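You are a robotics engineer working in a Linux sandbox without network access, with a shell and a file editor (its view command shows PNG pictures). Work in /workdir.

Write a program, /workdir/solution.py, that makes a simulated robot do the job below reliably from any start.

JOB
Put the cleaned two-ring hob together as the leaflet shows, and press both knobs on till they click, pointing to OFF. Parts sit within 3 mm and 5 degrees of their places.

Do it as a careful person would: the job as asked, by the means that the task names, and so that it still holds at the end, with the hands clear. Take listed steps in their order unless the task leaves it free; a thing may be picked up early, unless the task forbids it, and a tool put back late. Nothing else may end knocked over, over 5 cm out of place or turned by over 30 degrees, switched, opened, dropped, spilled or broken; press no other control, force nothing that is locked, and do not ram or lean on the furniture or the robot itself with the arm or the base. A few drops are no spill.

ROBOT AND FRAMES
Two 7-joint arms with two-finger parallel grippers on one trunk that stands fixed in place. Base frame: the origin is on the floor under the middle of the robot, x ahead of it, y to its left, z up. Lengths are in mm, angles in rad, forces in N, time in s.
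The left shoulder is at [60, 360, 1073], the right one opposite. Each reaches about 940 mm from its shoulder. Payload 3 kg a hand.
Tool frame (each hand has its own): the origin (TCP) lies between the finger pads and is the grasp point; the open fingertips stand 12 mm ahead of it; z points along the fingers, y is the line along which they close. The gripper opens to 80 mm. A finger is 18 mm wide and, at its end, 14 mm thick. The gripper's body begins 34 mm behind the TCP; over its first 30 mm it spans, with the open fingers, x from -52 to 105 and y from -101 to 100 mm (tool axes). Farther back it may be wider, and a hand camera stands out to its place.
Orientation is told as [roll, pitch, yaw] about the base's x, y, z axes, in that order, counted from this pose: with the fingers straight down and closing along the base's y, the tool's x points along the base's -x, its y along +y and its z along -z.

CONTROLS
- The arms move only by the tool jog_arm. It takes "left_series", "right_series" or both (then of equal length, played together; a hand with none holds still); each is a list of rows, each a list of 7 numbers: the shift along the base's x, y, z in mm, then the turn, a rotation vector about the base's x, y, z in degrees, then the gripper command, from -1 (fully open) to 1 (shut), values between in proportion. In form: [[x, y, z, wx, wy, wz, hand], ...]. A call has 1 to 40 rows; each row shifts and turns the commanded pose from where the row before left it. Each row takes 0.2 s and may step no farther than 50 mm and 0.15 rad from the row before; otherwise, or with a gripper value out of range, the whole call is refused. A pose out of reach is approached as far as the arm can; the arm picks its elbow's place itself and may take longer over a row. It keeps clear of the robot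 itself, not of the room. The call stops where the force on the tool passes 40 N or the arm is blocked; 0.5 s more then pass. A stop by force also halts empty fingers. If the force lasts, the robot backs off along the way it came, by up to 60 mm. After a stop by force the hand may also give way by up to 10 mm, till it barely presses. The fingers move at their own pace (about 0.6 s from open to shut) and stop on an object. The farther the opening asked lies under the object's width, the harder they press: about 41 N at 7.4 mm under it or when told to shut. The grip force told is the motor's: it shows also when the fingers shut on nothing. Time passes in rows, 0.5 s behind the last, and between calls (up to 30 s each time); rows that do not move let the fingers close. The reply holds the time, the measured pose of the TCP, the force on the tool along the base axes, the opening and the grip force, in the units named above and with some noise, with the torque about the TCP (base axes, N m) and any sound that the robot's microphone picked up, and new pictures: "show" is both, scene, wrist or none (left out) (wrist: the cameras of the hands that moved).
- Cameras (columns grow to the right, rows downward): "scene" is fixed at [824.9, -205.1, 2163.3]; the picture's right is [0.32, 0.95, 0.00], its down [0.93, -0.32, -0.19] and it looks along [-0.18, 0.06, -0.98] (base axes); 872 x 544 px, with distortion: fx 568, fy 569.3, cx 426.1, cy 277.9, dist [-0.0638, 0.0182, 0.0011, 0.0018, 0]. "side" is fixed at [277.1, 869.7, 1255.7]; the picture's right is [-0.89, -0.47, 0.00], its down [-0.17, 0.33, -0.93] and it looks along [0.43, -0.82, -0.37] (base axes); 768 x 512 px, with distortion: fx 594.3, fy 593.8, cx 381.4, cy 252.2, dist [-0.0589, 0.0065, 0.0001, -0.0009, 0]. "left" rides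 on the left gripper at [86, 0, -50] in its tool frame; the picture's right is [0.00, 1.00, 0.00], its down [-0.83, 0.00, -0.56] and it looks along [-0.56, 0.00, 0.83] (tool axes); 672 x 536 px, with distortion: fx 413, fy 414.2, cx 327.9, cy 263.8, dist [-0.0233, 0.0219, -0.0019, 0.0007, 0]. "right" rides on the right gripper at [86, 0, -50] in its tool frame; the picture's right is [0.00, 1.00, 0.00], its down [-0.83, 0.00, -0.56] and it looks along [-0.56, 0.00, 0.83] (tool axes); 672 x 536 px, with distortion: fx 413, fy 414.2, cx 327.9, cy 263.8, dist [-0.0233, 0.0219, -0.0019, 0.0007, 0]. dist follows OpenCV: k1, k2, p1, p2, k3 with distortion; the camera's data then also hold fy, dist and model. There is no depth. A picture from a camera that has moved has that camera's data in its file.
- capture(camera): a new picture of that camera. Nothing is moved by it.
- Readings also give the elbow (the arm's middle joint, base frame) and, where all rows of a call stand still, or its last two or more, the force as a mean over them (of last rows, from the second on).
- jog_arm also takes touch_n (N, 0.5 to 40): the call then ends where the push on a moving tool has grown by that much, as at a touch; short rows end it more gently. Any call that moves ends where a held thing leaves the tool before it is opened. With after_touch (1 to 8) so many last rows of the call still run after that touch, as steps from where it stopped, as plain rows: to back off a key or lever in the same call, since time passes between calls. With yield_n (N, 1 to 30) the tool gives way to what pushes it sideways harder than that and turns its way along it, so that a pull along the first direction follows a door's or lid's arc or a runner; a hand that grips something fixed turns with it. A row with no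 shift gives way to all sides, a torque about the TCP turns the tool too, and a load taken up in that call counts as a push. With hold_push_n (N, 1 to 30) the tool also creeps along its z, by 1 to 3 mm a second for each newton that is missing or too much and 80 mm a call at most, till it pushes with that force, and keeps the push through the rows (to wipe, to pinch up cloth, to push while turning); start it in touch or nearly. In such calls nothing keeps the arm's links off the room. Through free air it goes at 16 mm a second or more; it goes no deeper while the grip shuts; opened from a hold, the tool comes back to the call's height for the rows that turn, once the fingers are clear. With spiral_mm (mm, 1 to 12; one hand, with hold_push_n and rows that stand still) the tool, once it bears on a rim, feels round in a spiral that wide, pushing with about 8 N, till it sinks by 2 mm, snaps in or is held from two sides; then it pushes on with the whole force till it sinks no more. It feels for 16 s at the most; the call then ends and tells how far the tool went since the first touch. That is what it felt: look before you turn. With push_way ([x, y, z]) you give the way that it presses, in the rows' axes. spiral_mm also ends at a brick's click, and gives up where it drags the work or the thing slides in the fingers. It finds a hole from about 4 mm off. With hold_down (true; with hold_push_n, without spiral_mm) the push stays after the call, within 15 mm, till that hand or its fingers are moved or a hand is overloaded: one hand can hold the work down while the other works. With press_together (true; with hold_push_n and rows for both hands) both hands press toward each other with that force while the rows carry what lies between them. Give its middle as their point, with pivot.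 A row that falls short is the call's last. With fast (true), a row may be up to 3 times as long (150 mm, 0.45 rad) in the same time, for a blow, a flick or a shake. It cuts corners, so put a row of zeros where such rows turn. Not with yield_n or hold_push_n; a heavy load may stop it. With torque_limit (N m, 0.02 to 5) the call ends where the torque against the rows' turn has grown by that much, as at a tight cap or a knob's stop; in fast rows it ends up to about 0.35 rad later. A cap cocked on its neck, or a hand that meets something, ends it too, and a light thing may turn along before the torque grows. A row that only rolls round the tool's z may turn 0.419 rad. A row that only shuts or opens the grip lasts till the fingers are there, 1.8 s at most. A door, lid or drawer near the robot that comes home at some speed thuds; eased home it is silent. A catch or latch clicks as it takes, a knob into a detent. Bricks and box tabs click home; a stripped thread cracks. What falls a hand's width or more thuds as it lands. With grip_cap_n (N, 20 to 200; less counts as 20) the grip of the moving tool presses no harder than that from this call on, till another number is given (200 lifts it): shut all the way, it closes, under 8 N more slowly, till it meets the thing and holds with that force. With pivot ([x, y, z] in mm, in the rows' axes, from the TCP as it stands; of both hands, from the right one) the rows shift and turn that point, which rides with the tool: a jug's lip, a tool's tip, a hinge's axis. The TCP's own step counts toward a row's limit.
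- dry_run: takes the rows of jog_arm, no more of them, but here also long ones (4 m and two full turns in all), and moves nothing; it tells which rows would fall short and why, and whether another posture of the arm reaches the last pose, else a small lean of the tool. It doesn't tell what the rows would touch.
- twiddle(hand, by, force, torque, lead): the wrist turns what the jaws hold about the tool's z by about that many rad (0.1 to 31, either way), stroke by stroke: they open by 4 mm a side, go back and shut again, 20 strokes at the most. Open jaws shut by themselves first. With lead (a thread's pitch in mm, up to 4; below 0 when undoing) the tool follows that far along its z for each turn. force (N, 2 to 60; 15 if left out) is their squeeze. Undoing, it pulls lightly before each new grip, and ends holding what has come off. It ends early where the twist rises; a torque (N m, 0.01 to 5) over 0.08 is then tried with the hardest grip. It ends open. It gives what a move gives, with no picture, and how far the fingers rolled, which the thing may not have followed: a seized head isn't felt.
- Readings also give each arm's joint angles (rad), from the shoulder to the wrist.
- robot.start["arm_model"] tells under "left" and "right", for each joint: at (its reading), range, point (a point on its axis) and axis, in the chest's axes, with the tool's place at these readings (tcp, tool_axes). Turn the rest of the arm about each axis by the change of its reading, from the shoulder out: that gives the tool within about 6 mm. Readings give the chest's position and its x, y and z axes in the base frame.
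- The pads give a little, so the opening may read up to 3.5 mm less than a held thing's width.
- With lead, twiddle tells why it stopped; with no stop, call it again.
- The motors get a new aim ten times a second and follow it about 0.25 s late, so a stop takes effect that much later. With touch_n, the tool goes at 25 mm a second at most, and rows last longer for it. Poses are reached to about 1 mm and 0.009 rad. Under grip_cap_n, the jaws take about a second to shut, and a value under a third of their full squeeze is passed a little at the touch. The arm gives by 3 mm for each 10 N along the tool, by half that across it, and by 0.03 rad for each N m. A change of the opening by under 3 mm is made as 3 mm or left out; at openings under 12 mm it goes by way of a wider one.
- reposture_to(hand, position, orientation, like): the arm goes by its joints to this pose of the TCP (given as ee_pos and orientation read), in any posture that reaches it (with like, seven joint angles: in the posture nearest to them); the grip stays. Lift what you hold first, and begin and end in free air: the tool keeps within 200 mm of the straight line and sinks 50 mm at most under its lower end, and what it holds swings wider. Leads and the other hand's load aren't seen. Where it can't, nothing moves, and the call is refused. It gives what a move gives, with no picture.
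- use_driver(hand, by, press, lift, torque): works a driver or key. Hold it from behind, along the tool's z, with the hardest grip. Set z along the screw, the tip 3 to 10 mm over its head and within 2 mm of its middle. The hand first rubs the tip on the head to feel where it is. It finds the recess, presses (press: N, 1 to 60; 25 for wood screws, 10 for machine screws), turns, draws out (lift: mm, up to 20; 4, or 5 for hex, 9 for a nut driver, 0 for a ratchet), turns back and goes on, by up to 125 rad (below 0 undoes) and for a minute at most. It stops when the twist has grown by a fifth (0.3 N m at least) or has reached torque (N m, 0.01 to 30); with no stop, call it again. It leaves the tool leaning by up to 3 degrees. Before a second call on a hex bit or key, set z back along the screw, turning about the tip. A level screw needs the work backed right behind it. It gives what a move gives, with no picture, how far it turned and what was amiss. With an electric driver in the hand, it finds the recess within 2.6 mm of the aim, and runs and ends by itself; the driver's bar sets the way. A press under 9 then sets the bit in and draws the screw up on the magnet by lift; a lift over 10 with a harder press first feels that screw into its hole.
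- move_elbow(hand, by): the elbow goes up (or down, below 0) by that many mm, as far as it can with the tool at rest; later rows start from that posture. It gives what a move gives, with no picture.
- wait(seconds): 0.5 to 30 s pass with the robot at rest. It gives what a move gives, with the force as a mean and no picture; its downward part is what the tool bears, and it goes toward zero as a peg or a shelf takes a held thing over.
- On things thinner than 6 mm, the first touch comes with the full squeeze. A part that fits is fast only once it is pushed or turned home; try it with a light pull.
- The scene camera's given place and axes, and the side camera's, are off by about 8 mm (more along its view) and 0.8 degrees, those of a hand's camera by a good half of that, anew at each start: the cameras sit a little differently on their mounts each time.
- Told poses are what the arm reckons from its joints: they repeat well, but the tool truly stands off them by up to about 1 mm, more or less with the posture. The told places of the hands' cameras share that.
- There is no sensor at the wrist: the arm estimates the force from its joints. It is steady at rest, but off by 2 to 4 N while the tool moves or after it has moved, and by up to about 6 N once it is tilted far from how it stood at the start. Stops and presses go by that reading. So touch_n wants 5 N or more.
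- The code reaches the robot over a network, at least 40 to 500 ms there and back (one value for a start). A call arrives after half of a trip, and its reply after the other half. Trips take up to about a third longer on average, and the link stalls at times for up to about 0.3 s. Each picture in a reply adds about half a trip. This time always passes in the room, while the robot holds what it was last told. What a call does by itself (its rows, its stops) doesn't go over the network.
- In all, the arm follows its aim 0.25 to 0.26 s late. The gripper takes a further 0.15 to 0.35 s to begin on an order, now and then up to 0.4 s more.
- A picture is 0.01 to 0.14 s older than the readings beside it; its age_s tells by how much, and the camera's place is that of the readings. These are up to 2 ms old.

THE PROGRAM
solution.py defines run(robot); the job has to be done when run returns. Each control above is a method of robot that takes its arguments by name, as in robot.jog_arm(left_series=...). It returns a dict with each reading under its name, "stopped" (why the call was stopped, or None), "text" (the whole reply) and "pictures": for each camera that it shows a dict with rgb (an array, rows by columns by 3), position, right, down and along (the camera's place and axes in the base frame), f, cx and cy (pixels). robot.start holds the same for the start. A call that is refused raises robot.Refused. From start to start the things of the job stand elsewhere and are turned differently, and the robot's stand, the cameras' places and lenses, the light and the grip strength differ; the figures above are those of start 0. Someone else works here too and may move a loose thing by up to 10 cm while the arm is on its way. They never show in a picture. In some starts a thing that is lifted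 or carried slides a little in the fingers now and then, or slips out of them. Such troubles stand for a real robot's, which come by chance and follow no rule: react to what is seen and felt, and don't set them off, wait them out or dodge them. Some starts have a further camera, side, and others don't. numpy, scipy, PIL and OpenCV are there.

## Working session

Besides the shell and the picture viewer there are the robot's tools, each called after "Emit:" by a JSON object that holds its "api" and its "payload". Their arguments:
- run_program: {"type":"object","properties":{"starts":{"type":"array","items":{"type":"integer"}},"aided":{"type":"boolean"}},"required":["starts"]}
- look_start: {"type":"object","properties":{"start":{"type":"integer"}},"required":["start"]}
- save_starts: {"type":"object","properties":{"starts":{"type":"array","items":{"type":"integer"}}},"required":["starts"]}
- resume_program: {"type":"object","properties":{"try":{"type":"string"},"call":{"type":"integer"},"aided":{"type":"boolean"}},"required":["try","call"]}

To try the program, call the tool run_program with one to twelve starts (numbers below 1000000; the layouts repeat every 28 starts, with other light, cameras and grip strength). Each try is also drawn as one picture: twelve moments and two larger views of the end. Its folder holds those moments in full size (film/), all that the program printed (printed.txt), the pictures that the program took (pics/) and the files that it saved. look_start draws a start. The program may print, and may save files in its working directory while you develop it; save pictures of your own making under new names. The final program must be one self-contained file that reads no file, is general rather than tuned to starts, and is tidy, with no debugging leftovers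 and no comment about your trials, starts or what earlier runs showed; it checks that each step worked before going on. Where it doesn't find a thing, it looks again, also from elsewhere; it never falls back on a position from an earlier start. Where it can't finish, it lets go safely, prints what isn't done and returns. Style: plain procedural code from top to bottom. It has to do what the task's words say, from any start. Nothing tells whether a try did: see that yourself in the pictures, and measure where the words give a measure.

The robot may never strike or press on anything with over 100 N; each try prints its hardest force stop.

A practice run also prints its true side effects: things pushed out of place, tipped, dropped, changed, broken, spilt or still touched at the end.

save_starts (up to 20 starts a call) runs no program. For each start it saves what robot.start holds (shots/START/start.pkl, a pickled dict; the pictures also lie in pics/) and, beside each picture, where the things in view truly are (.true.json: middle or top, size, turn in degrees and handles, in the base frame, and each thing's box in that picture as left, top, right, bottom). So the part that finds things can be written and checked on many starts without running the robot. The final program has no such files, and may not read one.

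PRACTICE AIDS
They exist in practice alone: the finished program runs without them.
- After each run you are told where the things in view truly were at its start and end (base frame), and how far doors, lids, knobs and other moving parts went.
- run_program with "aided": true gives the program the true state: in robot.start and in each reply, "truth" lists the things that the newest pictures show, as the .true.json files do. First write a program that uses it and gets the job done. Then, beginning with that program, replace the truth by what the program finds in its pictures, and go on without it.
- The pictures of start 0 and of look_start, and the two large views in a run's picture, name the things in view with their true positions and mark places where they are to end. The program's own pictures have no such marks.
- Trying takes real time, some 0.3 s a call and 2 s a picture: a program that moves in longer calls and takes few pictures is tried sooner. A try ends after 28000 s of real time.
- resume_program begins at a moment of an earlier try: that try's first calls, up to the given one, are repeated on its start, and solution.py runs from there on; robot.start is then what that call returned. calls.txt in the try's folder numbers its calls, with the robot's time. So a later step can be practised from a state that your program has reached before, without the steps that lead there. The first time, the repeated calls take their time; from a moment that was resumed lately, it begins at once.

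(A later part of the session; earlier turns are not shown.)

```bash
cd /workdir && cat src/c_find.py src/d_plan.py
```

```text
def find_mount(view, mount):
    """The hand camera's pose in the tool's frame, corrected by where it sees the fingers."""
    fingers, tool = finger_shape(view["gap"]), view["tool"]
    guesses = [tool @ frame(shift) for shift in grid(*[(-5, 5)] * 3)]
    _, seen = max((fit(view, fingers, guess, (3, 3, 3, 0.01, 0.01, 0.01), tool, 300) for guess in guesses),
                  key=lambda match: match[0])
    return inv(seen) @ tool @ mount


def hob_quality(view, hob):
    return np.mean([quality(view, shape, hob @ pose) for shape, pose in FIXTURES])


def find_hob(view):
    """The quality and pose of the hob, from its two burner bases."""
    guesses = frame(grid(np.arange(480, 950, 48), np.arange(-600, 600, 48), [900]))
    large, small = ([fit(view, shape, pose, (4, 4, 20, 0.01, 0.01, 0.01), tries=200)[1][:3, 3]
                     for _, pose in scan(view, shape, guesses, 4)] for shape, _ in FIXTURES[:2])
    eye, span, best = inv(view["eye"])[:3, 3], norm(LARGE - SMALL), (0, None)
    for a in large:
        for b in small:
            a, b = ((spot - eye) / (eye - spot)[2] for spot in (a, b))
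            depth = span / max(norm(a - b), 1e-6)
            if abs(eye[2] - depth - 900) > 60:
                continue
            hob = frame(eye + a * depth, Z * np.degrees(np.arctan2(b[0] - a[0], a[1] - b[1]))) @ frame(-LARGE)

            def hob_for(values, hob=hob):
                return hob @ frame(5 * values[:3], 2 * values[3] * Z)
            values = refine([(view, shape) for shape, _ in FIXTURES],
                            lambda v: [view["eye"] @ hob_for(v) @ pose for _, pose in FIXTURES], np.zeros(4), (8, 5, 3))
            best = max(best, (hob_quality(view, hob_for(values)), hob_for(values)), key=lambda match: match[0])
    return best


def calibrate(views, finger_views, mount, hob):
    """The camera's mount and the hob's pose that explain close views of the hob and the fingers."""
    def unpack(values):
        return mount @ frame(3 * values[:3], 0.5 * values[3:6]), hob @ frame(5 * values[6:9], values[9] * Z)

    def poses_for(values):
        camera, place = unpack(values)
        return ([inv(view["tool"] @ camera) @ place @ pose for view in views for _, pose in FIXTURES]
                + [inv(camera)] * len(finger_views))
    sightings = ([(view, shape) for view in views for shape, _ in FIXTURES]
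                 + [(view, finger_shape(view["gap"])) for view in finger_views])
    return unpack(refine(sightings, poses_for, np.zeros(10), (8, 8, 6, 4, 3, 2, 2)))


def floor_at(hob, spots):
    """The height of the hob's top, the counter or the room's floor under these spots."""
    x, y, _ = place_points(inv(hob), spots).T
    top = np.where((abs(x + 28) < 135) & (abs(y) < 260), 0, COUNTER + 1.5)
    return np.where((x > -215) & (y < 640), hob[2, 3] + top, 0)


def laid_down(shape, poses, hob):
    """The poses, raised or lowered until the shape rests on the hob's top or the counter."""
    poses = poses.copy()
    poses[:, 2, 3] = floor_at(hob, poses[:, :3, 3]) - (poses[:, 2, :3] @ shape["cloud"][::7].T).min(1)
    return poses


def tipped(shape, spots, tilts):
    """Poses of a shape with its middle on these spots, tipped toward all sides by each of the tilts."""
    turns = np.vstack([turned(Z, np.linspace(0, 360, 1 + int(15 * np.sin(np.radians(tilt))), endpoint=False))
                       @ turned(X, tilt) for tilt in tilts])
    return (frame(spots)[:, None] @ turns @ inv(shape["middle"])).reshape(-1, 4, 4)


def likely_tilts(shape):
    """How a part may lie, the likeliest tilts first; only a small part stays on its side."""
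    if "same_both_ways_up" in shape:
        return [(0,), (18, 36), (54, 90)]
    return [(0,), (18, 36), (180,), (56, 77, 98, 120, 141, 162) if shape["radius"] < 40 else (54, 144, 162)]


def turn_evidence(view, shape, pose, shifts=np.eye(4)):
    """How much speaks for (above 0) or against the way in which a shape is turned about its axis."""
    lines, marks = in_sight(shape, view["eye"] @ pose, "turning")
    score = likeness(view, lines, marks, view["eye"] @ shifts @ pose, 1.8).max()
    return (score - 0.35) * len(lines) / max(len(shape["turning"][0]), 1)


def best_match(view, shape, matches):
    return max(matches, key=lambda match: match[0] + 0.5 * turn_evidence(view, shape, match[1]))


def fit_turned(view, shape, guess, spread):
    """Like fit, for a shape of which it is not known how it is turned about its axis."""
    spin = spread[3] if 45 < tilt_of(guess) < 135 else 0.01
    score, pose = fit(view, dict(shape, all=shape["round"]), guess, (*spread[:5], spin), tries=200)
    if not shape["period"]:
        return score, pose
    steps, turns = (-1, 0, 1), np.arange(0, shape["period"], 4)
    shifts = frame(grid(steps, steps, [0]))
    evidence = np.array([turn_evidence(view, shape, pose @ turn, shifts) for turn in turned(Z, turns)])
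    peaks = np.flatnonzero(evidence == maximum_filter1d(evidence, 7, mode="wrap"))
    likely = turns[peaks[np.argsort(-evidence[peaks])[:3]]]
    return best_match(view, shape, [fit(view, shape, pose @ turn, (1, 1, 1, 3, 3, 3), tries=150)
                                    for turn in turned(Z, likely)])


def search(view, shape, guesses, count, height_doubt):
    """The best few matches for a shape that lies about as in one of the guesses."""
    lean = 300 / (shape["radius"] + 30)
    matches = [fit_turned(view, shape, pose, (2.5, 2.5, height_doubt, lean, lean, 5))
               for _, pose in scan(view, shape, guesses, count)]
    return sorted(((score * credit(view, pose), pose) for score, pose in matches), key=lambda match: -match[0])


def with_side_told(view, shape, pose):
    """The pose of a cap, whose rim looks the same either way up; upside down, its spigot shows as a dark step."""
    over = frame(17.6 * Z, 180 * X)
    pose = pose @ over if inv(view["eye"] @ pose)[2, 3] < 0 else pose
    camera = inv(view["eye"] @ pose)[:3, 3]
    angles = np.arctan2(camera[1], camera[0]) + np.linspace(-0.5, 0.5, 40)
    radii = shape["spigot"] + np.arange(-3, 4.1, 0.5)
    arcs = radii[:, None, None] * np.c_[np.cos(angles), np.sin(angles), 0 * angles] + 17.6 * Z
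    light = view["layers"][..., 0][pixel_index(view, place_points(view["eye"] @ pose, arcs))]
    return pose @ over if np.median(light[:-4] - light[4:], axis=1).max() > 0.03 else pose


def fit_lying(view, shape, guess):
    """The quality and pose of a part that is thought to lie at guess."""
    tip = 150 / (shape["radius"] + 30)
    spread = (3, 3, 1.5, tip, tip, 6 if shape["period"] else 0.01)
    matches = [fit(view, shape, guess, spread)]
    if shape["period"] == 360:
        matches.append(fit_turned(view, shape, matches[0][1], (1.5, 1.5, 1.5, 3, 3, 6)))
    if shape["radius"] < 40:
        upside_down = matches[0][1] @ shape["middle"] @ turned(X, 180) @ inv(shape["middle"])
        score, pose = fit_turned(view, shape, upside_down, (2, 2, 4, 3, 3, 6))
        matches.append((score - 0.06, pose))
    if max(score for score, _ in matches) < 0.62:
        middles = (guess @ shape["middle"])[:3, 3] + np.outer((0, 8), Z)
        matches += search(view, shape, tipped(shape, middles, sum(likely_tilts(shape), ())), 8, 4)
        _, pose = best_match(view, shape, matches)
        ray = (inv(view["eye"]) - pose)[:3, 3]
        along_ray = [fit(view, shape, frame(part * ray) @ pose, spread) for part in (-0.09, -0.045, 0.045, 0.09)]
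        matches += [(score * credit(view, pose), pose) for score, pose in along_ray]
    score, pose = best_match(view, shape, matches)
    return score, with_side_told(view, shape, pose) if "spigot" in shape else pose


def fit_held(view, shape, holds, spin):
    """The quality and pose of a part in the hand, which is likely to sit as in one of holds still."""
    tool, size, matches = view["tool"], 30 / (shape["radius"] + 30), []
    edges, paint = shape["all"]
    pixels = project(view, place_points(view["eye"] @ tool @ inv(holds[0]), edges[:, :3]))
    shape = dict(shape, all=(edges[(abs(pixels - view["centre"]) < view["centre"]).all(1)], paint))
    near, far = (1.5, 0.7, 2, 4 * size, 6 * size, spin), (4, 2, 4, 6, 8, 2 * spin)
    for slide, pitch, spread in ((0, 0, near), (4, 0, near), (4, 0, far), (4, 20, far), (4, -20, far)):
        if spread is far and max(matches, key=lambda match: match[0])[0] > 0.5:
            break
        for hold in holds:
            score, pose = fit(view, shape, tool @ frame(-slide * Z, pitch * Y) @ inv(hold), spread, tool)
            change = inv(tool) @ pose @ hold
            matches.append((score - 0.01 * norm(change[:3, 3]) - 0.01 * norm(turn_of(change)), pose))
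    return max(matches, key=lambda match: match[0])


# ---------------------------------------------------------------- planning

SIDE = {"left": 1, "right": -1}
UPPER_ARM, FOREARM = 327, 393
MAP_CORNER, MAP_CELLS, CELL = np.array([300, -1300]), (400, 1200), 2
PITCHES = (0, 8, -8, 15, -15, 21, -21, 27, -27, 33, -30, -33, -36, -39, -45)
ROLLS = {0: 0, 7: 3, -7: 3, 14: 7, -14: 7}
REGRIP, STEEPEST = 6, 34
NEARBY = np.vstack([spots(radius, 0, 6) for radius in (30, 60, 100)])


def make_grips(poses, width, rolls, use="seat", cost=0):
    """Ways to hold a part: the hand's poses in the part's frame, with the pads flat on it.

    At the pick the hand may come rolled by one of rolls; closing then turns the part to the pads.
    The use of a grip is to seat the part, to set it down on a better spot, or to hand it over.
    """
    poses = poses.reshape(-1, 4, 4)
    return {"poses": poses, "width": width, "opening": min(80, width + 22), "rolls": rolls, "use": use,
            "cost": cost + 0.15 * abs(np.degrees(np.arcsin(poses[:, 2, 0])))}


def grips_across(width, tips, yaws, pitches=PITCHES, base=np.eye(4), **options):
    """Grips over the origin of base, with the fingertips ending at the height tips above it."""
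    pitches = np.array(pitches)
    leaning = frame(tips * Z, np.outer(pitches, Y)) @ frame(12 * Z - np.outer(5 * np.tan(np.radians(pitches)), X))
    return make_grips(base @ turned(Z, np.array(yaws))[:, None] @ leaning, width, ROLLS, **options)


def grips_when_fallen(width, low, high, yaws):
    """Grips on a round wall from low to high, for a part that lies on its side or upside down."""
    steep = frame((low + high) / 2 * Z, np.outer((45, -45, 57, -57, 69, -69, 81, -81), Y)) @ frame(6 * Z)
    return [make_grips(turned(Z, np.array(yaws))[:, None] @ steep, width, ROLLS, "set down", 5),
            grips_across(width, 2, yaws, base=frame(high * Z, 180 * X), use="hand over")]


def grips_on_wall(width, radius, height, slope=0, rolls=ROLLS, use="seat"):
    """Grips on a wall that leans outward by slope, for the camera on either side."""
    all_round, leaning = turned(Z, np.arange(0, 360, 15))[:, None], turned(Y, np.array(PITCHES[:7]))
    return [make_grips(all_round @ frame((0, side * radius, height), -side * slope * X) @ leaning, width,
                       {side * roll: cost for roll, cost in rolls.items()}, use) for side in (1, -1)]


def grips_on_arms(radius):
    return [make_grips(turned(Z, np.arange(45, 360, 90))[:, None] @ frame((-radius, 0, 63), yaw * Z)
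                       @ turned(Y, np.array(PITCHES[:5])), 5, {0: 0, 7: 4, -7: 4}, cost=yaw / 60) for yaw in (0, 180)]


def make_steps():
    """The leaflet's steps in order: each part's seat on the hob, its way in, and its grips."""
    all_round, fork_in_view = np.arange(0, 360, 15), np.arange(-40, 41, 10)
    steps = {}

    def add(name, seat, way_in, grips):
        narrow = [dict(kind, opening=max(kind["width"] + 9, 15), cost=kind["cost"] + 3) for kind in grips]
        steps[name] = {"seat": frame(seat), "way in": way_in, "grips": grips + narrow}
    burners = (("large", LARGE, 30, 81), ("small", SMALL, 24, 69))
    for size, axis, _, pan in burners:
        add(f"{size} drip pan", axis, 33, grips_on_wall(2, pan + 0.2, 18.5, 25, {0: 0, 6: 0.5, 12: 1, 18: 3, 25: 6}))
    for size, axis, r, _ in burners:
        add(f"{size} burner head", axis + 6 * Z, 14, [
            grips_across(2 * r, 13, fork_in_view), grips_across(2 * r, 13, fork_in_view + 180, use="set down", cost=1),
            grips_across(2 * r, 13, (-50, 50, -130, 130), use="set down", cost=3),
            grips_across(2 * r + 10, 12, (-90, 90), base=frame(-5 * X), use="set down", cost=4),
            grips_across(2 * r / 3 - 1, 2, all_round, base=frame(11 * Z, 180 * X), use="hand over", cost=1),
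            *grips_when_fallen(2 * r, 17.5, 26, (-45, 45, -135, 135))])
    for size, axis, r, _ in burners:
        add(f"{size} flame ring", axis + 24 * Z, 9, [
            grips_across(2 * r - 1, 8.7, all_round), *grips_when_fallen(2 * r - 1, 8.3, 18.4, all_round)])
    for size, axis, r, _ in burners:
        add(f"{size} burner cap", axis + 37 * Z, 7, [
            grips_across(2 * r, 6.2, all_round), *grips_when_fallen(2 * r, 5, 13.5, all_round)])
    for size, axis, r, pan in burners:
        add(f"{size} pan support", axis, 20, [
            *grips_on_arms(r + 17), *grips_on_wall(3, pan + 4.6, 4, 180, use="hand over")])
    add("wok ring", LARGE + 66 * Z, 11, grips_on_wall(3, 61.8, 19))
    for side, spindle in SPINDLES.items():
        add(f"{side} knob", spindle + 2 * Z, 13, [
            grips_across(12, 14, [0, 180], [0]), grips_across(12, 16, [0, 180], use="set down"),
            grips_across(35, 6.5, all_round, use="set down", cost=2), *grips_when_fallen(36, 0, 11, all_round)])
    return steps


STEPS = make_steps()


def things(job, hand, without=None):
    """The shapes and poses of all that is known to stand on the hob and the counter."""
    return ([(shape, job.hobs[hand] @ pose) for shape, pose in FIXTURES]
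            + [(SHAPES[name], pose) for name, pose in job.poses.items() if name != without])


def ground_map(job, without=None):
    """Where the map's cells lie in the hob's frame, and the height of all that a part could lie on."""
    hob = job.hobs["right"]
    cells = grid(*(MAP_CORNER[i] + CELL * np.arange(MAP_CELLS[i]) for i in (0, 1)), [0])
    x, y, _ = place_points(inv(hob), cells).T.reshape(3, *MAP_CELLS)
    heights = np.where((abs(x + 28) < 137) & (abs(y) < 262), 0, COUNTER + 1.5)
    heights[(x > 40) & (abs(y + 270) < 15)] = -20
    heights = (heights + hob[2, 3]).astype(np.float32)
    for shape, pose in things(job, "right", without):
        points = place_points(pose, shape["cloud"])
        np.maximum.at(heights, map_index(points), points[:, 2])
    return x, y, heights


def widened(heights, cells):
    return cv2.dilate(heights, cv2.getStructuringElement(cv2.MORPH_ELLIPSE, (cells, cells)))


def height_maps(job, without=None):
    """The height of all that stands around, with the leaflet and the walls, widened by a little and by more."""
    x, y, heights = ground_map(job, without)
    leaflet = (x > 112) & (abs(y) < 220)
    heights[leaflet] = job.hobs["right"][2, 3] + 50 + 3.5 * (x[leaflet] - 112)
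    return [np.where(np.maximum(x - WALL, SIDE_WALL - y) > -margin, WALL_TOP, widened(heights, cells))
            for cells, margin in ((3, 1), (9, 2), (17, 8))]


def map_index(points):
    return tuple(np.rint((points[..., i] - MAP_CORNER[i]) / CELL).clip(0, MAP_CELLS[i] - 1).astype(int) for i in (0, 1))


def clearance(poses, points, heights):
    points = place_points(poses, points)
    return (points[..., 2] - heights[map_index(points)]).min(-1)


def finger_points(gap):
    section = ((0, -12), (5, -12), (10, -12), (14, -5), (0, -3), (16, 5), (21, 18), (27, 30))
    return np.array([(x, side * (gap / 2 + out), z) for side in (1, -1) for x in (-8, -3, 3, 8) for out, z in section])


BODY = np.vstack([grid((-18, -6, 6, 18), np.linspace(-99, 99, 15), [34]), grid((-28, 28), (-102, 0, 102), (60, 110)),
                  grid((-92, -80), (-13, 0, 13), [47]), grid((-111, -65, -45), (-13, 13), [68]),
                  grid((30, 41, 52), (-18, -6, 6, 18), [43]), grid([52], (-18, 18), [81]),
                  spots(48, 110, 8), spots(60, 240, 8)])


def bearing(hand, poses):
    """The direction from the shoulder to each pose."""
    return np.degrees(np.arctan2(poses[..., 1, 3] - 360 * SIDE[hand], poses[..., 0, 3] - 60))


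def wrist_turn(hand, poses):
    """How far the last joint is from the middle of its range."""
    return wrap(yaw_of(poses) - bearing(hand, poses) + 45 * SIDE[hand])


def shoulder_to_wrist(hand, poses):
    up = poses[..., :3, 2]
    to_flange = poses[..., :3, 3] + 207 * up - (60, 360 * SIDE[hand], 1073)
    outward = to_flange - (to_flange * up).sum(-1, keepdims=True) * up
    return to_flange - 88 * outward / norm(outward, axis=-1, keepdims=True)


def stretch(hand, poses):
    """The distance from the shoulder to the wrist; the arm is straight at 719."""
    return norm(shoulder_to_wrist(hand, poses), axis=-1)


def wrist_bend(hand, poses):
    """About how far the hand is bent down or aside from the forearm; in line with it, the wrist flips over."""
    x, y, z = np.moveaxis(shoulder_to_wrist(hand, poses), -1, 0)
    out, reach = np.hypot(x, y), np.sqrt(x * x + y * y + z * z)
    at_wrist = np.arccos(np.clip((reach ** 2 + FOREARM ** 2 - UPPER_ARM ** 2) / (2 * reach * FOREARM), -1, 1))
    slope = np.arctan2(z, out) - at_wrist - np.radians(12)
    up_x, up_y, up_z = np.moveaxis(poses[..., :3, 2], -1, 0)
    down = up_z * np.cos(slope) - (up_x * x + up_y * y) / out * np.sin(slope)
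    aside = abs(up_y * x - up_x * y) / out - 0.35
    return np.degrees(np.hypot(down.clip(0), aside.clip(0)))


def pose_cost(hand, poses, gap, maps, leeway=1):
    """How awkward each pose is for the hand; infinite where it is out of reach or in the way of something."""
    reach, twist, bend = stretch(hand, poses), abs(wrist_turn(hand, poses)), wrist_bend(hand, poses)
    cost = np.full(reach.shape, np.inf)
    open_to = (reach < 715) & (twist < 150) & (bend > 5) & (tilt_of(poses) < 48)
    poses, reach, twist, bend = poses[open_to], reach[open_to], twist[open_to], bend[open_to]
    fingers = [clearance(poses, finger_points(gap), heights) for heights in maps[:2]]
    body = [clearance(poses, BODY, heights) for heights in maps[1:]]
    cost[open_to] = (np.where((fingers[0] > -leeway) & (body[0] > 4 - leeway), 0, np.inf)
                     + 2 * (-1 - fingers[0]).clip(0) + 2 * (3 - body[0]).clip(0) + 0.05 * (430 - reach).clip(0)
                     + 0.2 * (3 - fingers[1]).clip(0, 15) + 0.2 * (12 - body[1]).clip(0, 20)
                     + 0.15 * (reach - 695).clip(0) + 0.1 * (twist - 120).clip(0) + 0.06 * tilt_of(poses)
                     + 0.4 * (20 - bend).clip(0) + 0.004 * abs(wrap(yaw_of(poses))))
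    return cost


def shunned(job, poses):
    """A cost for the hand's poses that are like those in which something went wrong before."""
    return sum(8 * (norm((poses - failed)[..., :2, :] * (40, 40, 40, 1), axis=(-1, -2)) < 25) for failed in job.failed)


def seats(job, hand, name):
    """The poses in which a part is in its place, as this hand knows the hob."""
    return job.hobs[hand] @ STEPS[name]["seat"] @ turned(Z, np.arange(0, 360, SHAPES[name]["period"] or 15))


def seating_cost(job, hand, name, grips, holds, maps, leeway=1):
    """The cost of each hold (the hand's pose in the part's frame) at each of the part's seats.

    A small part that the hand's camera sees edge-on cannot be measured well enough to seat it.
    """
    cost = pose_cost(hand, seats(job, hand, name) @ holds[:, None], release_gap(grips), maps, leeway)
    edge_on = (holds[:, 2, :1] > 0.33) & (SHAPES[name]["radius"] < 40)
    return np.where(edge_on | (grips["use"] != "seat"), np.inf, cost)


def release_gap(grips):
    return float(np.clip(grips["width"] + 11, 13, 80))


def resting_spots(job, name, maps):
    """Free spots to set a part down on, each with the cost of seating it from there."""
    shape, hob = SHAPES[name], job.hobs["right"]
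    room = shape["radius"] + 14
    free = laid_down(shape, hob @ frame(grid(np.arange(-135, 140, 27), np.arange(-600, 500, 30), [0])), hob)
    around = place_points(free, np.vstack([spots(room * part, 0, 24) for part in (0.25, 0.5, 0.75, 1)]))
    flat = abs(maps[1][map_index(around)] - free[:, 2:3, 3]).max(1) < 1.5
    free = free[flat & (place_points(inv(hob), around)[..., 0].min(1) > -185)]
    free = free[np.argsort(norm(free[:, :3, 3] - (hob @ frame((-100, 0, 60)))[:3, 3], axis=1))[:60]]
    free = (free[:, None] @ turned(Z, np.arange(0, 360, 30))).reshape(-1, 4, 4)
    onward = np.full(len(free), np.inf)
    for hand in SIDE:
        for grips in (grips for grips in STEPS[name]["grips"] if grips["use"] == "seat"):
            level = grips["poses"][grips["cost"] == grips["cost"].min()][::2]
            seating = seating_cost(job, hand, name, grips, level, maps).min(1)
            picking = pose_cost(hand, free[:, None] @ level, grips["opening"], maps)
            onward = np.minimum(onward, (picking + seating).min(1))
    cost = np.minimum(onward, 50) + 0.01 * abs(yaw_of(free)) + 0.01 * (hob[2, 3] - free[:, 2, 3])
    due = next(other for other in STEPS if other not in job.seated)
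    if due != name and due in job.poses:
        cost += 0.1 * (room + 120 - norm((free - job.poses[due])[:, :2, 3], axis=1)).clip(0)
    return free, cost


def resting_cost(job, hand, name, grips, hold, resting, maps, leeway=1):
    """Poses to let go of a part in, as upright as the hand can hold it, and the cost of each."""
    goals, onward = resting
    if tilt_of(hold) > STEEPEST:
        axis = np.cross(hold[:3, 2], Z)
        lean = turned(X, 180) if tilt_of(hold) > 135 else turned(axis / norm(axis), tilt_of(hold) - STEEPEST)
        goals = laid_down(SHAPES[name], goals @ lean, job.hobs["right"])
    return goals, pose_cost(hand, goals @ hold, release_gap(grips), maps, leeway) + onward


def plan_pick(job, name, loyalty):
    """The best way to take a part from where it lies: the hand, its pose, the grips and the hold.

    Loyalty is the cost of turning the hand away from how it stands.
    """
    with_part, without_part = height_maps(job), height_maps(job, name)
    options = []
    for hand in SIDE:
        for grips in STEPS[name]["grips"]:
            rolls = frame(-4 * Z) @ turned(X, np.array(list(grips["rolls"]))) @ frame(4 * Z)
            picks = job.poses[name] @ grips["poses"][:, None] @ rolls
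            cost = pose_cost(hand, picks, grips["opening"], with_part) + list(grips["rolls"].values())
            cost += loyalty * (norm(picks[..., :3, :3] - job.aims[hand][:3, :3], axis=(-1, -2)) > 0.15)
            cost += shunned(job, picks)
            for index in np.flatnonzero(np.isfinite(cost.min(1))):
                options.append((cost[index].min() + grips["cost"][index], hand, picks[index, cost[index].argmin()],
                                grips, grips["poses"][index]))
    best, resting = (np.inf, None), None
    for cost, hand, pick, grips, hold in sorted(options, key=lambda option: option[0]):
        if cost > best[0]:
            break
        onward = seating_cost(job, hand, name, grips, hold[None], without_part).min()
        if grips["use"] == "hand over":
            onward = 3 * REGRIP
        elif onward > REGRIP and cost + REGRIP < best[0]:
            resting = resting or resting_spots(job, name, without_part)
            _, by_way_of = resting_cost(job, hand, name, grips, hold, resting, without_part)
            onward = min(onward, REGRIP + by_way_of.min(initial=np.inf))
        if cost + onward < best[0]:
            best = cost + onward, (hand, pick, grips, hold)
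    return best[1]


def plan_put(job, to_seat):
    """Where the held part is to go: its pose there, and whether that is its seat."""
    hand, name, grips, hold = job.held
    maps = height_maps(job, name)
    goals, cost = seats(job, hand, name), seating_cost(job, hand, name, grips, hold[None], maps, 7)[0]
    to_seat = to_seat and np.isfinite(cost.min())
    if not to_seat:
        goals, cost = resting_cost(job, hand, name, grips, hold, resting_spots(job, name, maps), maps, 7)
    cost = cost + 1.5 * (norm((goals @ hold - job.aims[hand])[:, :2] * (70, 70, 70, 1), axis=(-1, -2)) > 12)
    cost += shunned(job, goals @ hold)
    return (goals[cost.argmin()] if np.isfinite(cost.min(initial=np.inf)) else job.picked_at @ inv(hold)), to_seat


def between(hand, start, end, step, bends=(0, 0), upright=0):
    """Poses from start to end in small steps, with the wrist turning within its range.

    The way may bend toward x in one arc and in two; with upright, the hand straightens up on it.
    """
    ends = np.array([start, end])
    yaws = wrist_turn(hand, ends) + bearing(hand, ends) - 45 * SIDE[hand]
    leans = [turn_of(pose @ turned(Z, -yaw)) for pose, yaw in zip(ends, yaws)]
    count = max(np.hypot(norm((end - start)[:3, 3]), 3 * abs(bends[0]) + 6 * abs(bends[1])) / step,
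                np.hypot(yaws[1] - yaws[0], norm(leans[1] - leans[0]) + 3 * upright * max(map(norm, leans))) / 7)
    part = np.linspace(0, 1, int(count) + 2)[:, None]
    aside = bends[0] * np.sin(np.pi * part) + bends[1] * np.sin(2 * np.pi * part)
    lean = (leans[0] + part * (leans[1] - leans[0])) * (1 - upright * np.sin(np.pi * part))
    return (frame(start[:3, 3] + part * (end - start)[:3, 3] + aside * X, lean)
            @ turned(Z, yaws[0] + part[:, 0] * (yaws[1] - yaws[0])))


def plan_route(job, hand, target, gap):
    """Poses that lead to target clear of everything; a load is kept low and away from edges and loose parts."""
    hob, points, routes = job.hobs["right"], np.vstack([finger_points(gap), BODY]), []
    if job.held and job.held[0] == hand:
        _, name, _, hold = job.held
        points = np.vstack([points, place_points(inv(hold), SHAPES[name]["cloud"][::23])])
        heights, load = height_maps(job, name)[2], inv(hold)
        bends = grid(np.arange(-150, 211, 30), (0, -35, 35, -70, 70))
    else:
        heights, load = np.maximum(height_maps(job)[1], hob[2, 3]), None
        bends = grid((0, -30, -60, -100, -150), [0])
    for bend, upright in product(bends, (0, 1) if max(tilt_of(job.aims[hand]), tilt_of(target)) > 12 else (0,)):
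        route = between(hand, job.aims[hand], target, 12, bend, upright)
        swept = place_points(route, points)
        under = heights[map_index(swept)]
        room = (swept[..., 2] - np.where(under < WALL_TOP, under, 0)).min(1)
        needed = route[:, 2, 3] + ((14 - room).clip(0) if load is None else 14 - room)
        route[:, 2, 3] = maximum_filter1d(needed, 7, mode="nearest")
        fall = route[:, 2, 3] - hob[2, 3]
        if load is not None:
            middles = (route @ load)[:, :3, 3]
            fall = middles[:, 2] - np.mean([floor_at(hob, middles + aside) for aside in NEARBY], axis=0)
            for other in set(job.poses) - {name, *job.seated}:
                fall += 150 * (norm((middles - job.poses[other][:3, 3])[:, :2], axis=1) < SHAPES[other]["radius"] + 20)
        steps = norm(np.diff(np.vstack([job.aims[hand][:3, 3], route[:, :3, 3], target[:3, 3]]), axis=0), axis=1)
        routes.append(((steps * (30 + np.r_[fall, fall[-1]])).sum() / 1000 + 20 * (under >= WALL_TOP).any(1).sum()
                       + 5 * (stretch(hand, route).max() - 712).clip(0)
                       + 5 * (20 - wrist_bend(hand, route).min()).clip(0) + 3 * upright, route))
    return min(routes, key=lambda option: option[0])[1]


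def guesses_in_view(job, shape, tilts):
    """Poses in which a part may lie anywhere: on the counter, on the hob, or on what stands there."""
    hob = job.hobs["right"]
    squares = grid(np.arange(-185, 230, 48), np.arange(-900, 640, 48), [0])
    squares = place_points(hob, squares[(squares[:, 0] < 110) | (abs(squares[:, 1]) > 240)])
    guesses = laid_down(shape, tipped(shape, squares, tilts), hob)
    if not job.poses:
        return guesses
    lifts = -clearance(guesses, shape["cloud"][::37], widened(ground_map(job)[2], 3))
    return np.vstack([raised(guesses[lifts > lift - 6], lift) for lift in range(12, 90, 12)] + [guesses])


def is_resting(job, shape, pose, leeway):
    """Whether a part in this pose would lie on something, neither afloat nor sunk."""
    points = place_points(pose, shape["cloud"][::7])
    return (clearance(pose, shape["cloud"][::7], widened(ground_map(job)[2], 9)) < leeway
            and points[:, 2].min() > floor_at(job.hobs["right"], points).min() - leeway)


def in_the_way(job, name):
    """A loose part without which the named one could be gripped, if there is one."""
    distance = {other: norm((pose - job.poses[name])[:2, 3]) - SHAPES[other]["radius"]
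                for other, pose in job.poses.items() if other != name and other not in job.seated}
    for other in sorted(distance, key=distance.get)[:3]:
        rest = {key: pose for key, pose in job.poses.items() if key != other}
        if plan_pick(SimpleNamespace(**{**vars(job), "poses": rest}), name, 0) and plan_pick(job, other, 0):
            return other
```

```bash
cd /workdir && cat src/e_act.py
```

```text
# ---------------------------------------------------------------- moving

class Trouble(Exception):
    """A move or a check did not go as planned."""


class Lost(Trouble):
    """A part is not where it was thought to be."""


class Missing(Exception):
    """A part is nowhere to be seen, or cannot be got into its place."""


def hand_pose(job, hand):
    turn = Rotation.from_euler("xyz", job.reply[f"{hand}_orientation"]).as_rotvec()
    return frame(job.reply[f"{hand}_ee_pos"], np.degrees(turn))


def jog(job, hand, poses, gap=None, **options):
    """Send the hand through poses; returns whether it got through. A gap of 0 shuts the fingers."""
    if gap is not None:
        job.gaps[hand] = gap
    rows, last = [], job.aims[hand]
    for pose in poses:
        shift, turn = (pose - last)[:3, 3], turn_of(pose @ inv(last))
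        pieces = int(max(norm(shift) / 45, norm(turn) / 8)) + 1
        rows += [[*map(float, np.r_[shift, turn] / pieces), 1 - job.gaps[hand] / 40]] * pieces
        last = pose
    for first in range(0, len(rows), 40):
        job.reply = job.robot.jog_arm(**{f"{hand}_series": rows[first:first + 40]}, **options)
        job.sounds += [text for text in job.reply["text"].splitlines() if text.startswith("heard")]
        if job.reply["stopped"]:
            break
    now = hand_pose(job, hand)
    miss, twist = (now - last)[:3, 3], turn_of(now @ inv(last))
    arrived = not job.reply["stopped"] and norm(miss) < 4 and norm(twist) < 3
    job.aims[hand] = now.copy()
    if arrived and "hold_push_n" not in options:
        job.aims[hand][:3, 3] -= 0.7 * miss
        job.aims[hand][:3, :3] = frame(turn=-0.7 * twist)[:3, :3] @ now[:3, :3]
    if job.held and job.held[0] == hand:
        check_grip(job)
    return arrived


def is_gripped(job, hand, grips):
    return max(0.6, grips["width"] - 5) < job.reply[f"{hand}_finger_gap"] < grips["width"] + 5


def check_grip(job):
    hand, name, grips, hold = job.held
    if "left the tool" in (job.reply["stopped"] or ""):
        job.reply = job.robot.wait(seconds=1)
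    if not is_gripped(job, hand, grips):
        job.held, job.poses[name] = None, hand_pose(job, hand) @ inv(hold)
        raise Lost(f"the {name} has slipped out of the hand")


def move(job, hand, target, step=30, gap=None, **options):
    return jog(job, hand, list(between(hand, job.aims[hand], target, step)[1:]) + [target], gap, **options)


def set_fingers(job, hand, gap):
    jog(job, hand, [job.aims[hand]] * 3, gap)


def travel(job, hand, target, gap=None):
    """Go to target over everything in between; the other hand makes way first."""
    for other in SIDE:
        if other != hand and other not in job.parked:
            park(job, other)
    job.parked.discard(hand)
    go_over(job, hand, target, gap)


def go_over(job, hand, target, gap):
    if stretch(hand, target) > 730 or tilt_of(target) > 125:
        raise Trouble(f"the {hand} hand cannot reach there")
    route = plan_route(job, hand, target, max(job.gaps[hand], gap or 0, job.reply[f"{hand}_finger_gap"]))
    across, stride = [route[0]], 26 if job.held else 40
    for pose, following in zip(route[1:], route[2:]):
        if norm((following - across[-1])[:3, 3]) > stride or norm(turn_of(following @ inv(across[-1]))) > 7.9:
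            across.append(pose)
    rise = list(between(hand, job.aims[hand], route[0], 25)[1:])
    if norm((route[0] - job.aims[hand])[:3, 3]) > 5 and gap not in (None, job.gaps[hand]):
        jog(job, hand, rise)
        rise = []
    sink = list(between(hand, route[-1], target, 25))
    if not jog(job, hand, rise + across + [route[-1]] + sink + [target], gap):
        nearly_there = not job.reply["stopped"] and norm((target - job.aims[hand])[:3, 3]) < 30
        if not (nearly_there and move(job, hand, target)):
            job.failed.append(target)
            raise Trouble(f"the {hand} hand did not get where it was to go ({job.reply['stopped'] or 'out of reach'})")


def park(job, hand):
    go_over(job, hand, frame((500, 420 * SIDE[hand], 1090)), None if job.held and job.held[0] == hand else 80)
    job.parked.add(hand)


def swing(job, hand, position, pitch, **posture):
    """Move an arm by its joints, if the robot finds a way."""
    with suppress(job.robot.Refused):
        job.reply = job.robot.reposture_to(hand=hand, position=position, orientation=[0, pitch, 0], **posture)
        job.aims[hand] = hand_pose(job, hand)
        job.parked.discard(hand)


def mend_postures(job):
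    """Bring an arm whose shoulder has wound round, or whose wrist has flipped over, back to an easy posture."""
    for hand, side in SIDE.items():
        for shoulder, x in grid((0.3, 0, -0.3), (560, 620, 500)).tolist():
            joints = job.reply[f"{hand}_joint angles"]
            if abs(joints[4]) > 2 or joints[5] < 0:
                y = float(np.clip(job.aims[hand][1, 3] + 60 * side, -420, 420))
                swing(job, hand, [x + 140, y, 1160 - 100 * shoulder], -1.2)
            elif max(abs(joints[0]), abs(joints[2])) < (1.7 if joints[1] > 0.2 else 0.55):
                break
            elif hand not in job.parked:
                with suppress(Trouble):
                    park(job, hand)
            swing(job, hand, [x, 420 * side, 1130], 0, like=[0, shoulder, 0, 2, 0, 1.2, 0])


# ---------------------------------------------------------------- looking

def snapshot(job, hand):
    picture = job.robot.capture(camera=hand)["pictures"][hand]
    return make_view(picture, hand_pose(job, hand), job.mounts[hand], job.reply[f"{hand}_finger_gap"])


def photograph(job, hand):
    return hide_fingers(snapshot(job, hand))


def look_at(job, hand, spot, distance, yaw=None, pitch=0, gap=80):
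    """Bring the hand's camera to look at a spot from this distance, as near to that yaw and pitch as it can."""
    yaw = yaw_of(job.aims[hand]) if yaw is None else yaw
    yaws, pitches, farther = grid(np.arange(-180, 180, 10), (0, -10, -20, -30), (-30, 0, 30, 60)).T
    poses = turned(Z, yaw + yaws) @ turned(Y, pitch + pitches)
    camera = poses @ job.mounts[hand]
    poses[:, :3, 3] = spot - camera[:, :3, 3] - (distance + farther)[:, None] * camera[:, :3, 2]
    cost = pose_cost(hand, raised(poses, -15), gap, height_maps(job))
    _, y, z = place_points(inv(job.hobs[hand]), place_points(poses, 275 * Z[None])[:, 0]).T
    cost += 100 * ((stretch(hand, poses) > 710) | ((y < SHELF[0] + 70) & (z > SHELF[1] - 25)))
    cost += 0.03 * abs(yaws) + 0.05 * abs(pitches) + 0.05 * abs(farther) + shunned(job, poses)
    if cost.min() > 100:
        raise Trouble(f"the {hand} hand cannot look there")
    travel(job, hand, poses[cost.argmin()], gap)


def told_mount(job, hand):
    picture = job.robot.capture(camera=hand)["pictures"][hand]
    axes = Rotation.from_matrix(np.array([picture["right"], picture["down"], picture["along"]]).T)
    return inv(hand_pose(job, hand)) @ frame(picture["position"], np.degrees(axes.as_rotvec()))


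def locate_hob(job):
    """Find the hob from above with the right hand."""
    move(job, "left", frame((480, 430, 1150)), 40, 80)
    job.parked.add("left")
    for x, y, pitch in ((520, -120, 8), (520, -300, 8), (520, 60, 8), (600, -120, 8), (450, -120, 0)):
        move(job, "right", frame((x, y, 1180), pitch * Y), 40, 80)
        job.mounts["right"] = find_mount(snapshot(job, "right"), job.mounts["right"])
        view = photograph(job, "right")
        score, hob = find_hob(view)
        if score > 0.55:
            job.hobs = {hand: hob for hand in SIDE}
            return
    raise Trouble("the hob was not found")


def calibrate_hand(job, hand):
    """Find how this hand's camera really sits, and where this hand sees the hob."""
    side = SIDE[hand]
    own, other = FIXTURES[:2][::side]
    for attempt in range(3):
        views, finger_views, first = [], [], job.mounts[hand]
        for fixture, yaw, gap in ((own, 0, 80), (own, 70, 40), (FIXTURES[2 + (side < 0)], -70, 20), (other, -25, 60)):
            shape, place = fixture
            spot = (job.hobs[hand] @ place)[:3, 3] + 6 * Z
            far = stretch(hand, frame(spot + (0, 0, 75))) > 725
            look_at(job, hand, spot, 260 if far else 145, side * yaw + 10 * attempt, gap=gap)
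            view = snapshot(job, hand)
            if not views:
                job.mounts[hand] = find_mount(view, first)
                view["eye"] = inv(view["tool"] @ job.mounts[hand])
            finger_views.append(view)
            views.append(hide_fingers(dict(view, clear=view["clear"].copy())))
            height_doubt = 1 if len(views) > 2 else 3
            _, seen = fit(views[-1], shape, job.hobs[hand] @ place, (3, 3, height_doubt, 0.01, 0.01, 0.01))
            if len(views) == 1:
                job.hobs[hand] = seen @ inv(place)
            if len(views) == 3:
                pivot = (job.hobs[hand] @ own[1])[:3, 3]
                was, now = (job.hobs[hand] @ place)[:3, 3] - pivot, seen[:3, 3] - pivot
                angle = np.degrees(np.arctan2(np.cross(was, now)[2], was @ now))
                job.hobs[hand] = frame(pivot, angle * Z) @ frame(-pivot) @ job.hobs[hand]
            if len(views) > 1:
                job.mounts[hand], job.hobs[hand] = calibrate(views, finger_views, job.mounts[hand], job.hobs[hand])
        for view in views + finger_views:
            view["eye"] = inv(view["tool"] @ job.mounts[hand])
        scores = [max(quality(view, shape, job.hobs[hand] @ place) for shape, place in FIXTURES) for view in views]
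        if min(scores) > 0.55 and np.mean([quality(v, finger_shape(v["gap"]), v["tool"]) for v in finger_views]) > 0.6:
            return
        job.mounts[hand] = first
    raise Trouble(f"the {hand} camera could not be calibrated")


def sort_out(hob, matches):
    """Share the matches (name, quality, pose) out among the parts, one part to a spot."""
    names, places = list(STEPS), []
    table, poses = np.zeros((len(names), len(matches))), {}
    for name, score, pose in sorted(matches, key=lambda match: -match[1]):
        middle, radius = (pose @ frame(10 * Z))[:3, 3], SHAPES[name]["radius"]
        if score < 0.55 or any(norm((pose - hob @ place)[:2, 3]) < 25 for _, place in FIXTURES):
            continue
        same = [i for i, (spot, size) in enumerate(places)
                if norm((spot - middle)[:2]) < 0.8 * min(size, radius) + 5 and 0.5 < size / radius < 2]
        if not same:
            places.append((middle, radius))
        cell = names.index(name), (same or [len(places) - 1])[0]
        if score - 0.5 > table[cell]:
            table[cell], poses[cell] = score - 0.5, pose
    found = {names[cell[0]]: poses[cell] for cell in zip(*linear_sum_assignment(-table)) if cell in poses}
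    knobs = sorted((found.pop(name) for name in names[-2:] if name in found), key=lambda pose: -pose[1, 3])
    return {**found, **dict(zip(names[-2:] if knobs and knobs[0][1, 3] > hob[1, 3] else names[:-3:-1], knobs))}


OUTLOOKS = np.array([(-90, 390), (-90, 590), (-90, -390), (-90, -630),
                     (-90, -800), (-60, -130), (-60, 130), (60, -700), (60, -420), (60, 420)])


def overview(job, spot, yaw=0, pitch=12):
    """The hand that is best placed to see the counter or the hob round a spot, and its view of it."""
    spot = np.append(spot[:2], max(floor_at(job.hobs["right"], spot[None])[0], job.hobs["right"][2, 3] + COUNTER))
    hand = min(SIDE, key=lambda hand: stretch(hand, frame(spot)) + 60 * (hand in job.parked))
    look_at(job, hand, spot, 320, yaw, pitch)
    return hand, photograph(job, hand)


def survey(job):
    """Find all parts on the counter."""
    hob, matches = job.hobs["right"], []
    views = [overview(job, place_points(hob, np.array([[x, y, 0]]))[0])[1] for x, y in OUTLOOKS[:4]]
    for tilts in ((0,), (18, 36)):
        for name in set(STEPS) - set(sort_out(hob, matches)):
            guesses = guesses_in_view(job, SHAPES[name], tilts)
            matches += [(name, *match) for view in views for match in search(view, SHAPES[name], guesses, 4, 1.5)]
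    job.poses = sort_out(hob, matches)
    for name in STEPS:
        if name not in job.poses:
            find_again(job, name)


def without_known(job, hand, view):
    """The view without the edges of the hob and of the parts whose places are known."""
    for name, pose in job.poses.items():
        if name not in job.seated and 0 < quality(view, SHAPES[name], pose) < 0.6:
            score, pose = fit(view, SHAPES[name], pose, (6, 6, 1.5, 2, 2, 6))
            job.poses[name] = pose if score > 0.65 else job.poses[name]
    for shape, pose in things(job, hand):
        hide_edges(view, shape, pose)
    return view


def likely_poses(job, view, shape):
    """Poses in which a view seems to show a part, the likeliest first."""
    doubtful = []
    for tilts in likely_tilts(shape):
        for score, pose in search(view, shape, guesses_in_view(job, shape, tilts), 6, 4):
            if score > 0.5 and is_resting(job, shape, pose, 10):
                if score > 0.66:
                    yield pose
                else:
                    doubtful.append((score, pose))
    yield from (pose for _, pose in sorted(doubtful, key=lambda match: -match[0])[:3])


def find_again(job, name):
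    """Look for a part, first where it was last, and make sure of it from close by."""
    shape, hob, tried, best = SHAPES[name], job.hobs["right"], [], (0, None)
    outlooks = list(place_points(hob, np.c_[OUTLOOKS, np.zeros(len(OUTLOOKS))]))
    last = job.poses.pop(name, None)
    if last is not None:
        near = np.array([min(last[0, 3], hob[0, 3] + 90) - 20, last[1, 3], 0])
        outlooks = [near] * 3 + sorted(outlooks, key=lambda spot: norm((spot - near)[:2]))
    for count, spot in enumerate(outlooks):
        try:
            hand, view = overview(job, spot, *((0, 12), (50, -5), (-50, -5))[count % 3])
            for pose in likely_poses(job, without_known(job, hand, view), shape):
                if sum(norm((pose - other)[:3, 2:] * (25, 1)) < 12 for other in tried) < 2:
                    tried.append(pose)
                    middle = (pose @ shape["middle"])[:3, 3]
                    look_at(job, hand, middle, 110 + 1.6 * shape["radius"], (0, -50, 50)[count % 3])
                    close_view = without_known(job, hand, photograph(job, hand))
                    score, pose = fit_lying(close_view, shape, pose)
                    if score * credit(close_view, pose) > best[0] and is_resting(job, shape, pose, 6):
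                        best = score * credit(close_view, pose), pose
                if best[0] > 0.66:
                    break
        except Trouble as trouble:
            print(f"{name}: {trouble}")
        if best[0] > max(0.66 - 0.03 * count, 0.55):
            job.poses[name] = best[1]
            return
    raise Missing(f"the {name} was not found")


def measure_hold(job, other_holds=()):
    """See how the part sits in the hand now."""
    hand, name, grips, hold = job.held
    view = photograph(job, hand)
    score, pose = fit_held(view, SHAPES[name], [hold, *other_holds], 4 if name.endswith("head") else 1)
    job.poses[name] = pose if score > 0.35 else view["tool"] @ inv(hold)
    job.held = hand, name, grips, inv(job.poses[name]) @ view["tool"]


# ---------------------------------------------------------------- the job

def close_on(job, hand, name, pick, grips):
    """Come in along the last stretch, feeling for anything in the way, and shut the fingers on the part."""
    move(job, hand, pick, 3, grips["opening"], touch_n=8)
    if norm((hand_pose(job, hand) - pick)[:3, 3]) > 3.5:
        job.failed.append(pick)
        raise Trouble(f"the fingers met something on their way to the {name}")
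    set_fingers(job, hand, 0)
    if not is_gripped(job, hand, grips):
        job.failed.append(pick)
        set_fingers(job, hand, grips["opening"])
        raise Trouble(f"the fingers did not close on the {name}")


def pick_up(job, name):
    """Hover over a part until it lies where it is expected, then grip and lift it."""
    shape, seen_from = SHAPES[name], None
    for attempt in range(6):
        plan = plan_pick(job, name, 0.5 + attempt)
        if plan is None:
            other = in_the_way(job, name)
            if other:
                move_aside(job, other)
            raise Lost(f"there was no room to grip the {name}")
        hand, pick, grips, hold = plan
        hover = raised(pick, 35)
        if (seen_from == hand and norm((hover - job.aims[hand])[:3, 3]) < 8
                and norm(turn_of(hover @ inv(job.aims[hand]))) < 12):
            break
        travel(job, hand, hover, grips["opening"])
        score, pose = fit_lying(photograph(job, hand), shape, job.poses[name])
        confirmed = attempt > 0 and norm((pose - job.poses[name])[:3, 2:] * (15, 1)) < 3.5
        seen_from = hand if score > (0.33 if confirmed else 0.56 - 0.025 * attempt) else None
        if seen_from:
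            job.poses[name] = pose
        else:
            find_again(job, name)
            mend_postures(job)
    else:
        raise Trouble(f"the {name} was not seen well enough to grip it")
    move(job, hand, raised(pick, 28), gap=grips["opening"])
    close_on(job, hand, name, pick, grips)
    job.held, job.picked_at = (hand, name, grips, hold), pick
    as_it_lay = inv(job.poses[name]) @ hand_pose(job, hand)
    move(job, hand, raised(pick, 25), 10)
    measure_hold(job, [as_it_lay])


def hand_over(job):
    """Turn the held part the right way up: the hands face each other, and the other one takes it by its top."""
    giver, name, held_by, hold = job.held
    taker, shape = "right" if giver == "left" else "left", SHAPES[name]
    meeting = np.array([job.hobs["right"][0, 3] - 85, 0, job.hobs["right"][2, 3] + 125 + 1.6 * shape["radius"]])
    facing = {hand: frame(meeting, -90 * side * X) @ turned(Z, -45) for hand, side in SIDE.items()}
    options = [(grips, pose) for grips in STEPS[name]["grips"] if grips["use"] != "hand over"
               for pose in grips["poses"] if pose[2, 2] > 0.999 and (grips["width"] > 30 or shape["radius"] > 40)]
    grips, new_hold = min(options, key=lambda option: 3 * (option[0]["use"] != "seat") + norm(
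        turn_of(inv(facing[giver]) @ facing[taker] @ inv(option[1]) @ hold)))
    travel(job, giver, facing[taker] @ inv(new_hold) @ hold)
    measure_hold(job)
    job.parked.discard(taker)
    try:
        go_over(job, taker, facing[taker] @ frame(130 * Z), grips["opening"])
        move(job, taker, job.poses[name] @ new_hold @ frame(40 * Z))
        score, pose = fit(photograph(job, taker), shape, job.poses[name], (2, 2, 2, 2, 2, 2))
        close_on(job, taker, name, (pose if score > 0.5 else job.poses[name]) @ new_hold, grips)
        job.held = taker, name, grips, new_hold
        set_fingers(job, giver, held_by["opening"])
    finally:
        for hand in sorted(SIDE, key=lambda hand: bool(job.held) and job.held[0] == hand):
            if not job.held or job.held[0] != hand:
                move(job, hand, job.aims[hand] @ frame(130 * Z), 15)
                park(job, hand)
    measure_hold(job)


def lower_into(job, hand, target, way_in):
    """Lower the held part until it bears; returns how far it still is above target."""
    move(job, hand, raised(target, way_in + 4))
    move(job, hand, raised(target, -2.5), 2, touch_n=6)
    if (hand_pose(job, hand) - target)[2, 3] > 2.5:
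        move(job, hand, raised(target, -2.5), 1.5, touch_n=8)
    return (hand_pose(job, hand) - target)[2, 3]


def press_knob(job, hand, above):
    """Press the knob on until it clicks, feeling for the spindle if it is not on it yet."""
    for force in (24, 30):
        if not clicked(job):
            search_for_it = {"spiral_mm": 4} if above > 4 else {}
            before = hand_pose(job, hand)[2, 3]
            jog(job, hand, [job.aims[hand]] * 15, hold_push_n=force, **search_for_it)
            above -= before - hand_pose(job, hand)[2, 3]
    return clicked(job)


def clicked(job):
    return any("snap" in sound or "click" in sound for sound in job.sounds)


def put_down(job, to_seat):
    """Carry the held part to its seat, or to a spot from which it can be seated, and let go of it there."""
    for _ in range(4):
        goal, seating = plan_put(job, to_seat)
        hand, name, grips, hold = job.held
        way_in = STEPS[name]["way in"] if seating else 4
        hover = raised(goal @ hold, way_in + 10)
        if norm((hover - job.aims[hand])[:3, 3]) < 4 and norm(turn_of(hover @ inv(job.aims[hand]))) < 5:
            break
        travel(job, hand, hover)
        measure_hold(job)
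    else:
        raise Trouble(f"the {name} does not keep still in the hand")
    job.sounds = []
    above = lower_into(job, hand, goal @ hold, way_in)
    if seating and name.endswith("knob"):
        if not press_knob(job, hand, above):
            raise Trouble(f"the {name} did not click")
    elif seating and above > 3:
        jog(job, hand, [job.aims[hand]] * 10, hold_push_n=8, spiral_mm=3)
        if (hand_pose(job, hand) - goal @ hold)[2, 3] > 3:
            raise Trouble(f"the {name} does not go down into its place")
    job.held, job.poses[name] = None, hand_pose(job, hand) @ inv(hold)
    set_fingers(job, hand, release_gap(grips))
    move(job, hand, job.aims[hand] @ frame(25 * Z), 8)


def move_aside(job, name):
    """Set a part that is in the way down on a free spot."""
    for _ in range(3):
        try:
            if not job.held:
                pick_up(job, name)
            return put_down(job, to_seat=False)
        except Trouble as trouble:
            print(f"{name}: {trouble}")
            back_off(job)
            if isinstance(trouble, Lost):
                find_again(job, name)
    raise Missing(f"the {name} could not be moved out of the way")


def sits_right(job, hand, name):
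    shape, off = SHAPES[name], inv(job.hobs[hand] @ STEPS[name]["seat"]) @ job.poses[name]
    askew = abs(wrap(yaw_of(off), shape["period"])) if shape["period"] else 0
    rise = np.sin(np.radians(tilt_of(off))) * shape["radius"]
    return norm(off[:2, 3]) < 2.6 and abs(off[2, 3]) < 2.8 and askew < 4 and rise < 2.6 and tilt_of(off) < 6


def check_seat(job, name):
    """Look whether a part sits in its place; it takes two looks to say that it does not."""
    shape, spot = SHAPES[name], (job.poses[name] @ SHAPES[name]["middle"])[:3, 3]
    hand, amiss = min(SIDE, key=lambda hand: stretch(hand, frame(spot)) + 150 * (hand in job.parked)), 0
    for turn in (0, 50, -100):
        look_at(job, hand, spot, 95 + 1.6 * shape["radius"], yaw_of(job.aims[hand]) + turn)
        score, pose = fit_lying(photograph(job, hand), shape, job.poses[name])
        if score > 0.55:
            job.poses[name] = pose
            if sits_right(job, hand, name):
                return True
            amiss += 1
        if amiss == 2:
            break
    if not amiss:
        raise Lost(f"the {name} is not seen in its place")
    return False


def back_off(job):
    for hand in set(SIDE) - job.parked:
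        if not job.held and job.reply[f"{hand}_finger_gap"] < 12:
            set_fingers(job, hand, 15)
        if job.aims[hand][2, 3] < job.hobs[hand][2, 3] + 120:
            move(job, hand, raised(job.aims[hand], 25), 10)


def install(job, name):
    """Get one part into its place, trying anew where something goes wrong."""
    upset, lost, failures = False, False, 0
    for _ in range(12):
        try:
            if upset:
                back_off(job)
            mend_postures(job)
            if lost:
                find_again(job, name)
            upset = lost = False
            if job.held:
                measure_hold(job)
            else:
                at_seat = norm((job.poses[name] - job.hobs["right"] @ STEPS[name]["seat"])[:3, 3]) < 8
                if at_seat and check_seat(job, name):
                    job.seated.append(name)
                    return
                pick_up(job, name)
            if job.held[2]["use"] == "hand over" and failures < 2:
                hand_over(job)
                mend_postures(job)
            put_down(job, to_seat=failures < 2)
            failures = 0
        except Trouble as trouble:
            print(f"{name}: {trouble}")
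            upset, lost, failures = True, lost or isinstance(trouble, Lost), failures + 1 if job.held else 0
    raise Missing(f"the {name} could not be put in its place")


def clear_hands(job):
    """Set down what is still held, and take both hands out of the way."""
    for _ in range(4):
        try:
            mend_postures(job)
            if job.held:
                put_down(job, to_seat=False)
            for hand in set(SIDE) - job.parked:
                park(job, hand)
            return
        except (Trouble, job.robot.Refused) as trouble:
            print(f"Clearing the hands: {trouble}")


def run(robot):
    job = SimpleNamespace(robot=robot, reply=robot.start, gaps={hand: 80 for hand in SIDE}, parked=set(), hobs={},
                          poses={}, seated=[], held=None, picked_at=None, failed=[], sounds=[])
    job.aims = {hand: hand_pose(job, hand) for hand in SIDE}
    job.mounts = {hand: told_mount(job, hand) for hand in SIDE}
    try:
        locate_hob(job)
        for hand in ("right", "left"):
            calibrate_hand(job, hand)
        survey(job)
        for name in STEPS:
            install(job, name)
    except (Trouble, Missing, robot.Refused) as trouble:
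        print(f"Stopped: {trouble}")
    if job.hobs:
        clear_hands(job)
    left = [name for name in STEPS if name not in job.seated]
    print("Not done: " + ", ".join(left) if left else "The hob is put together.")
```

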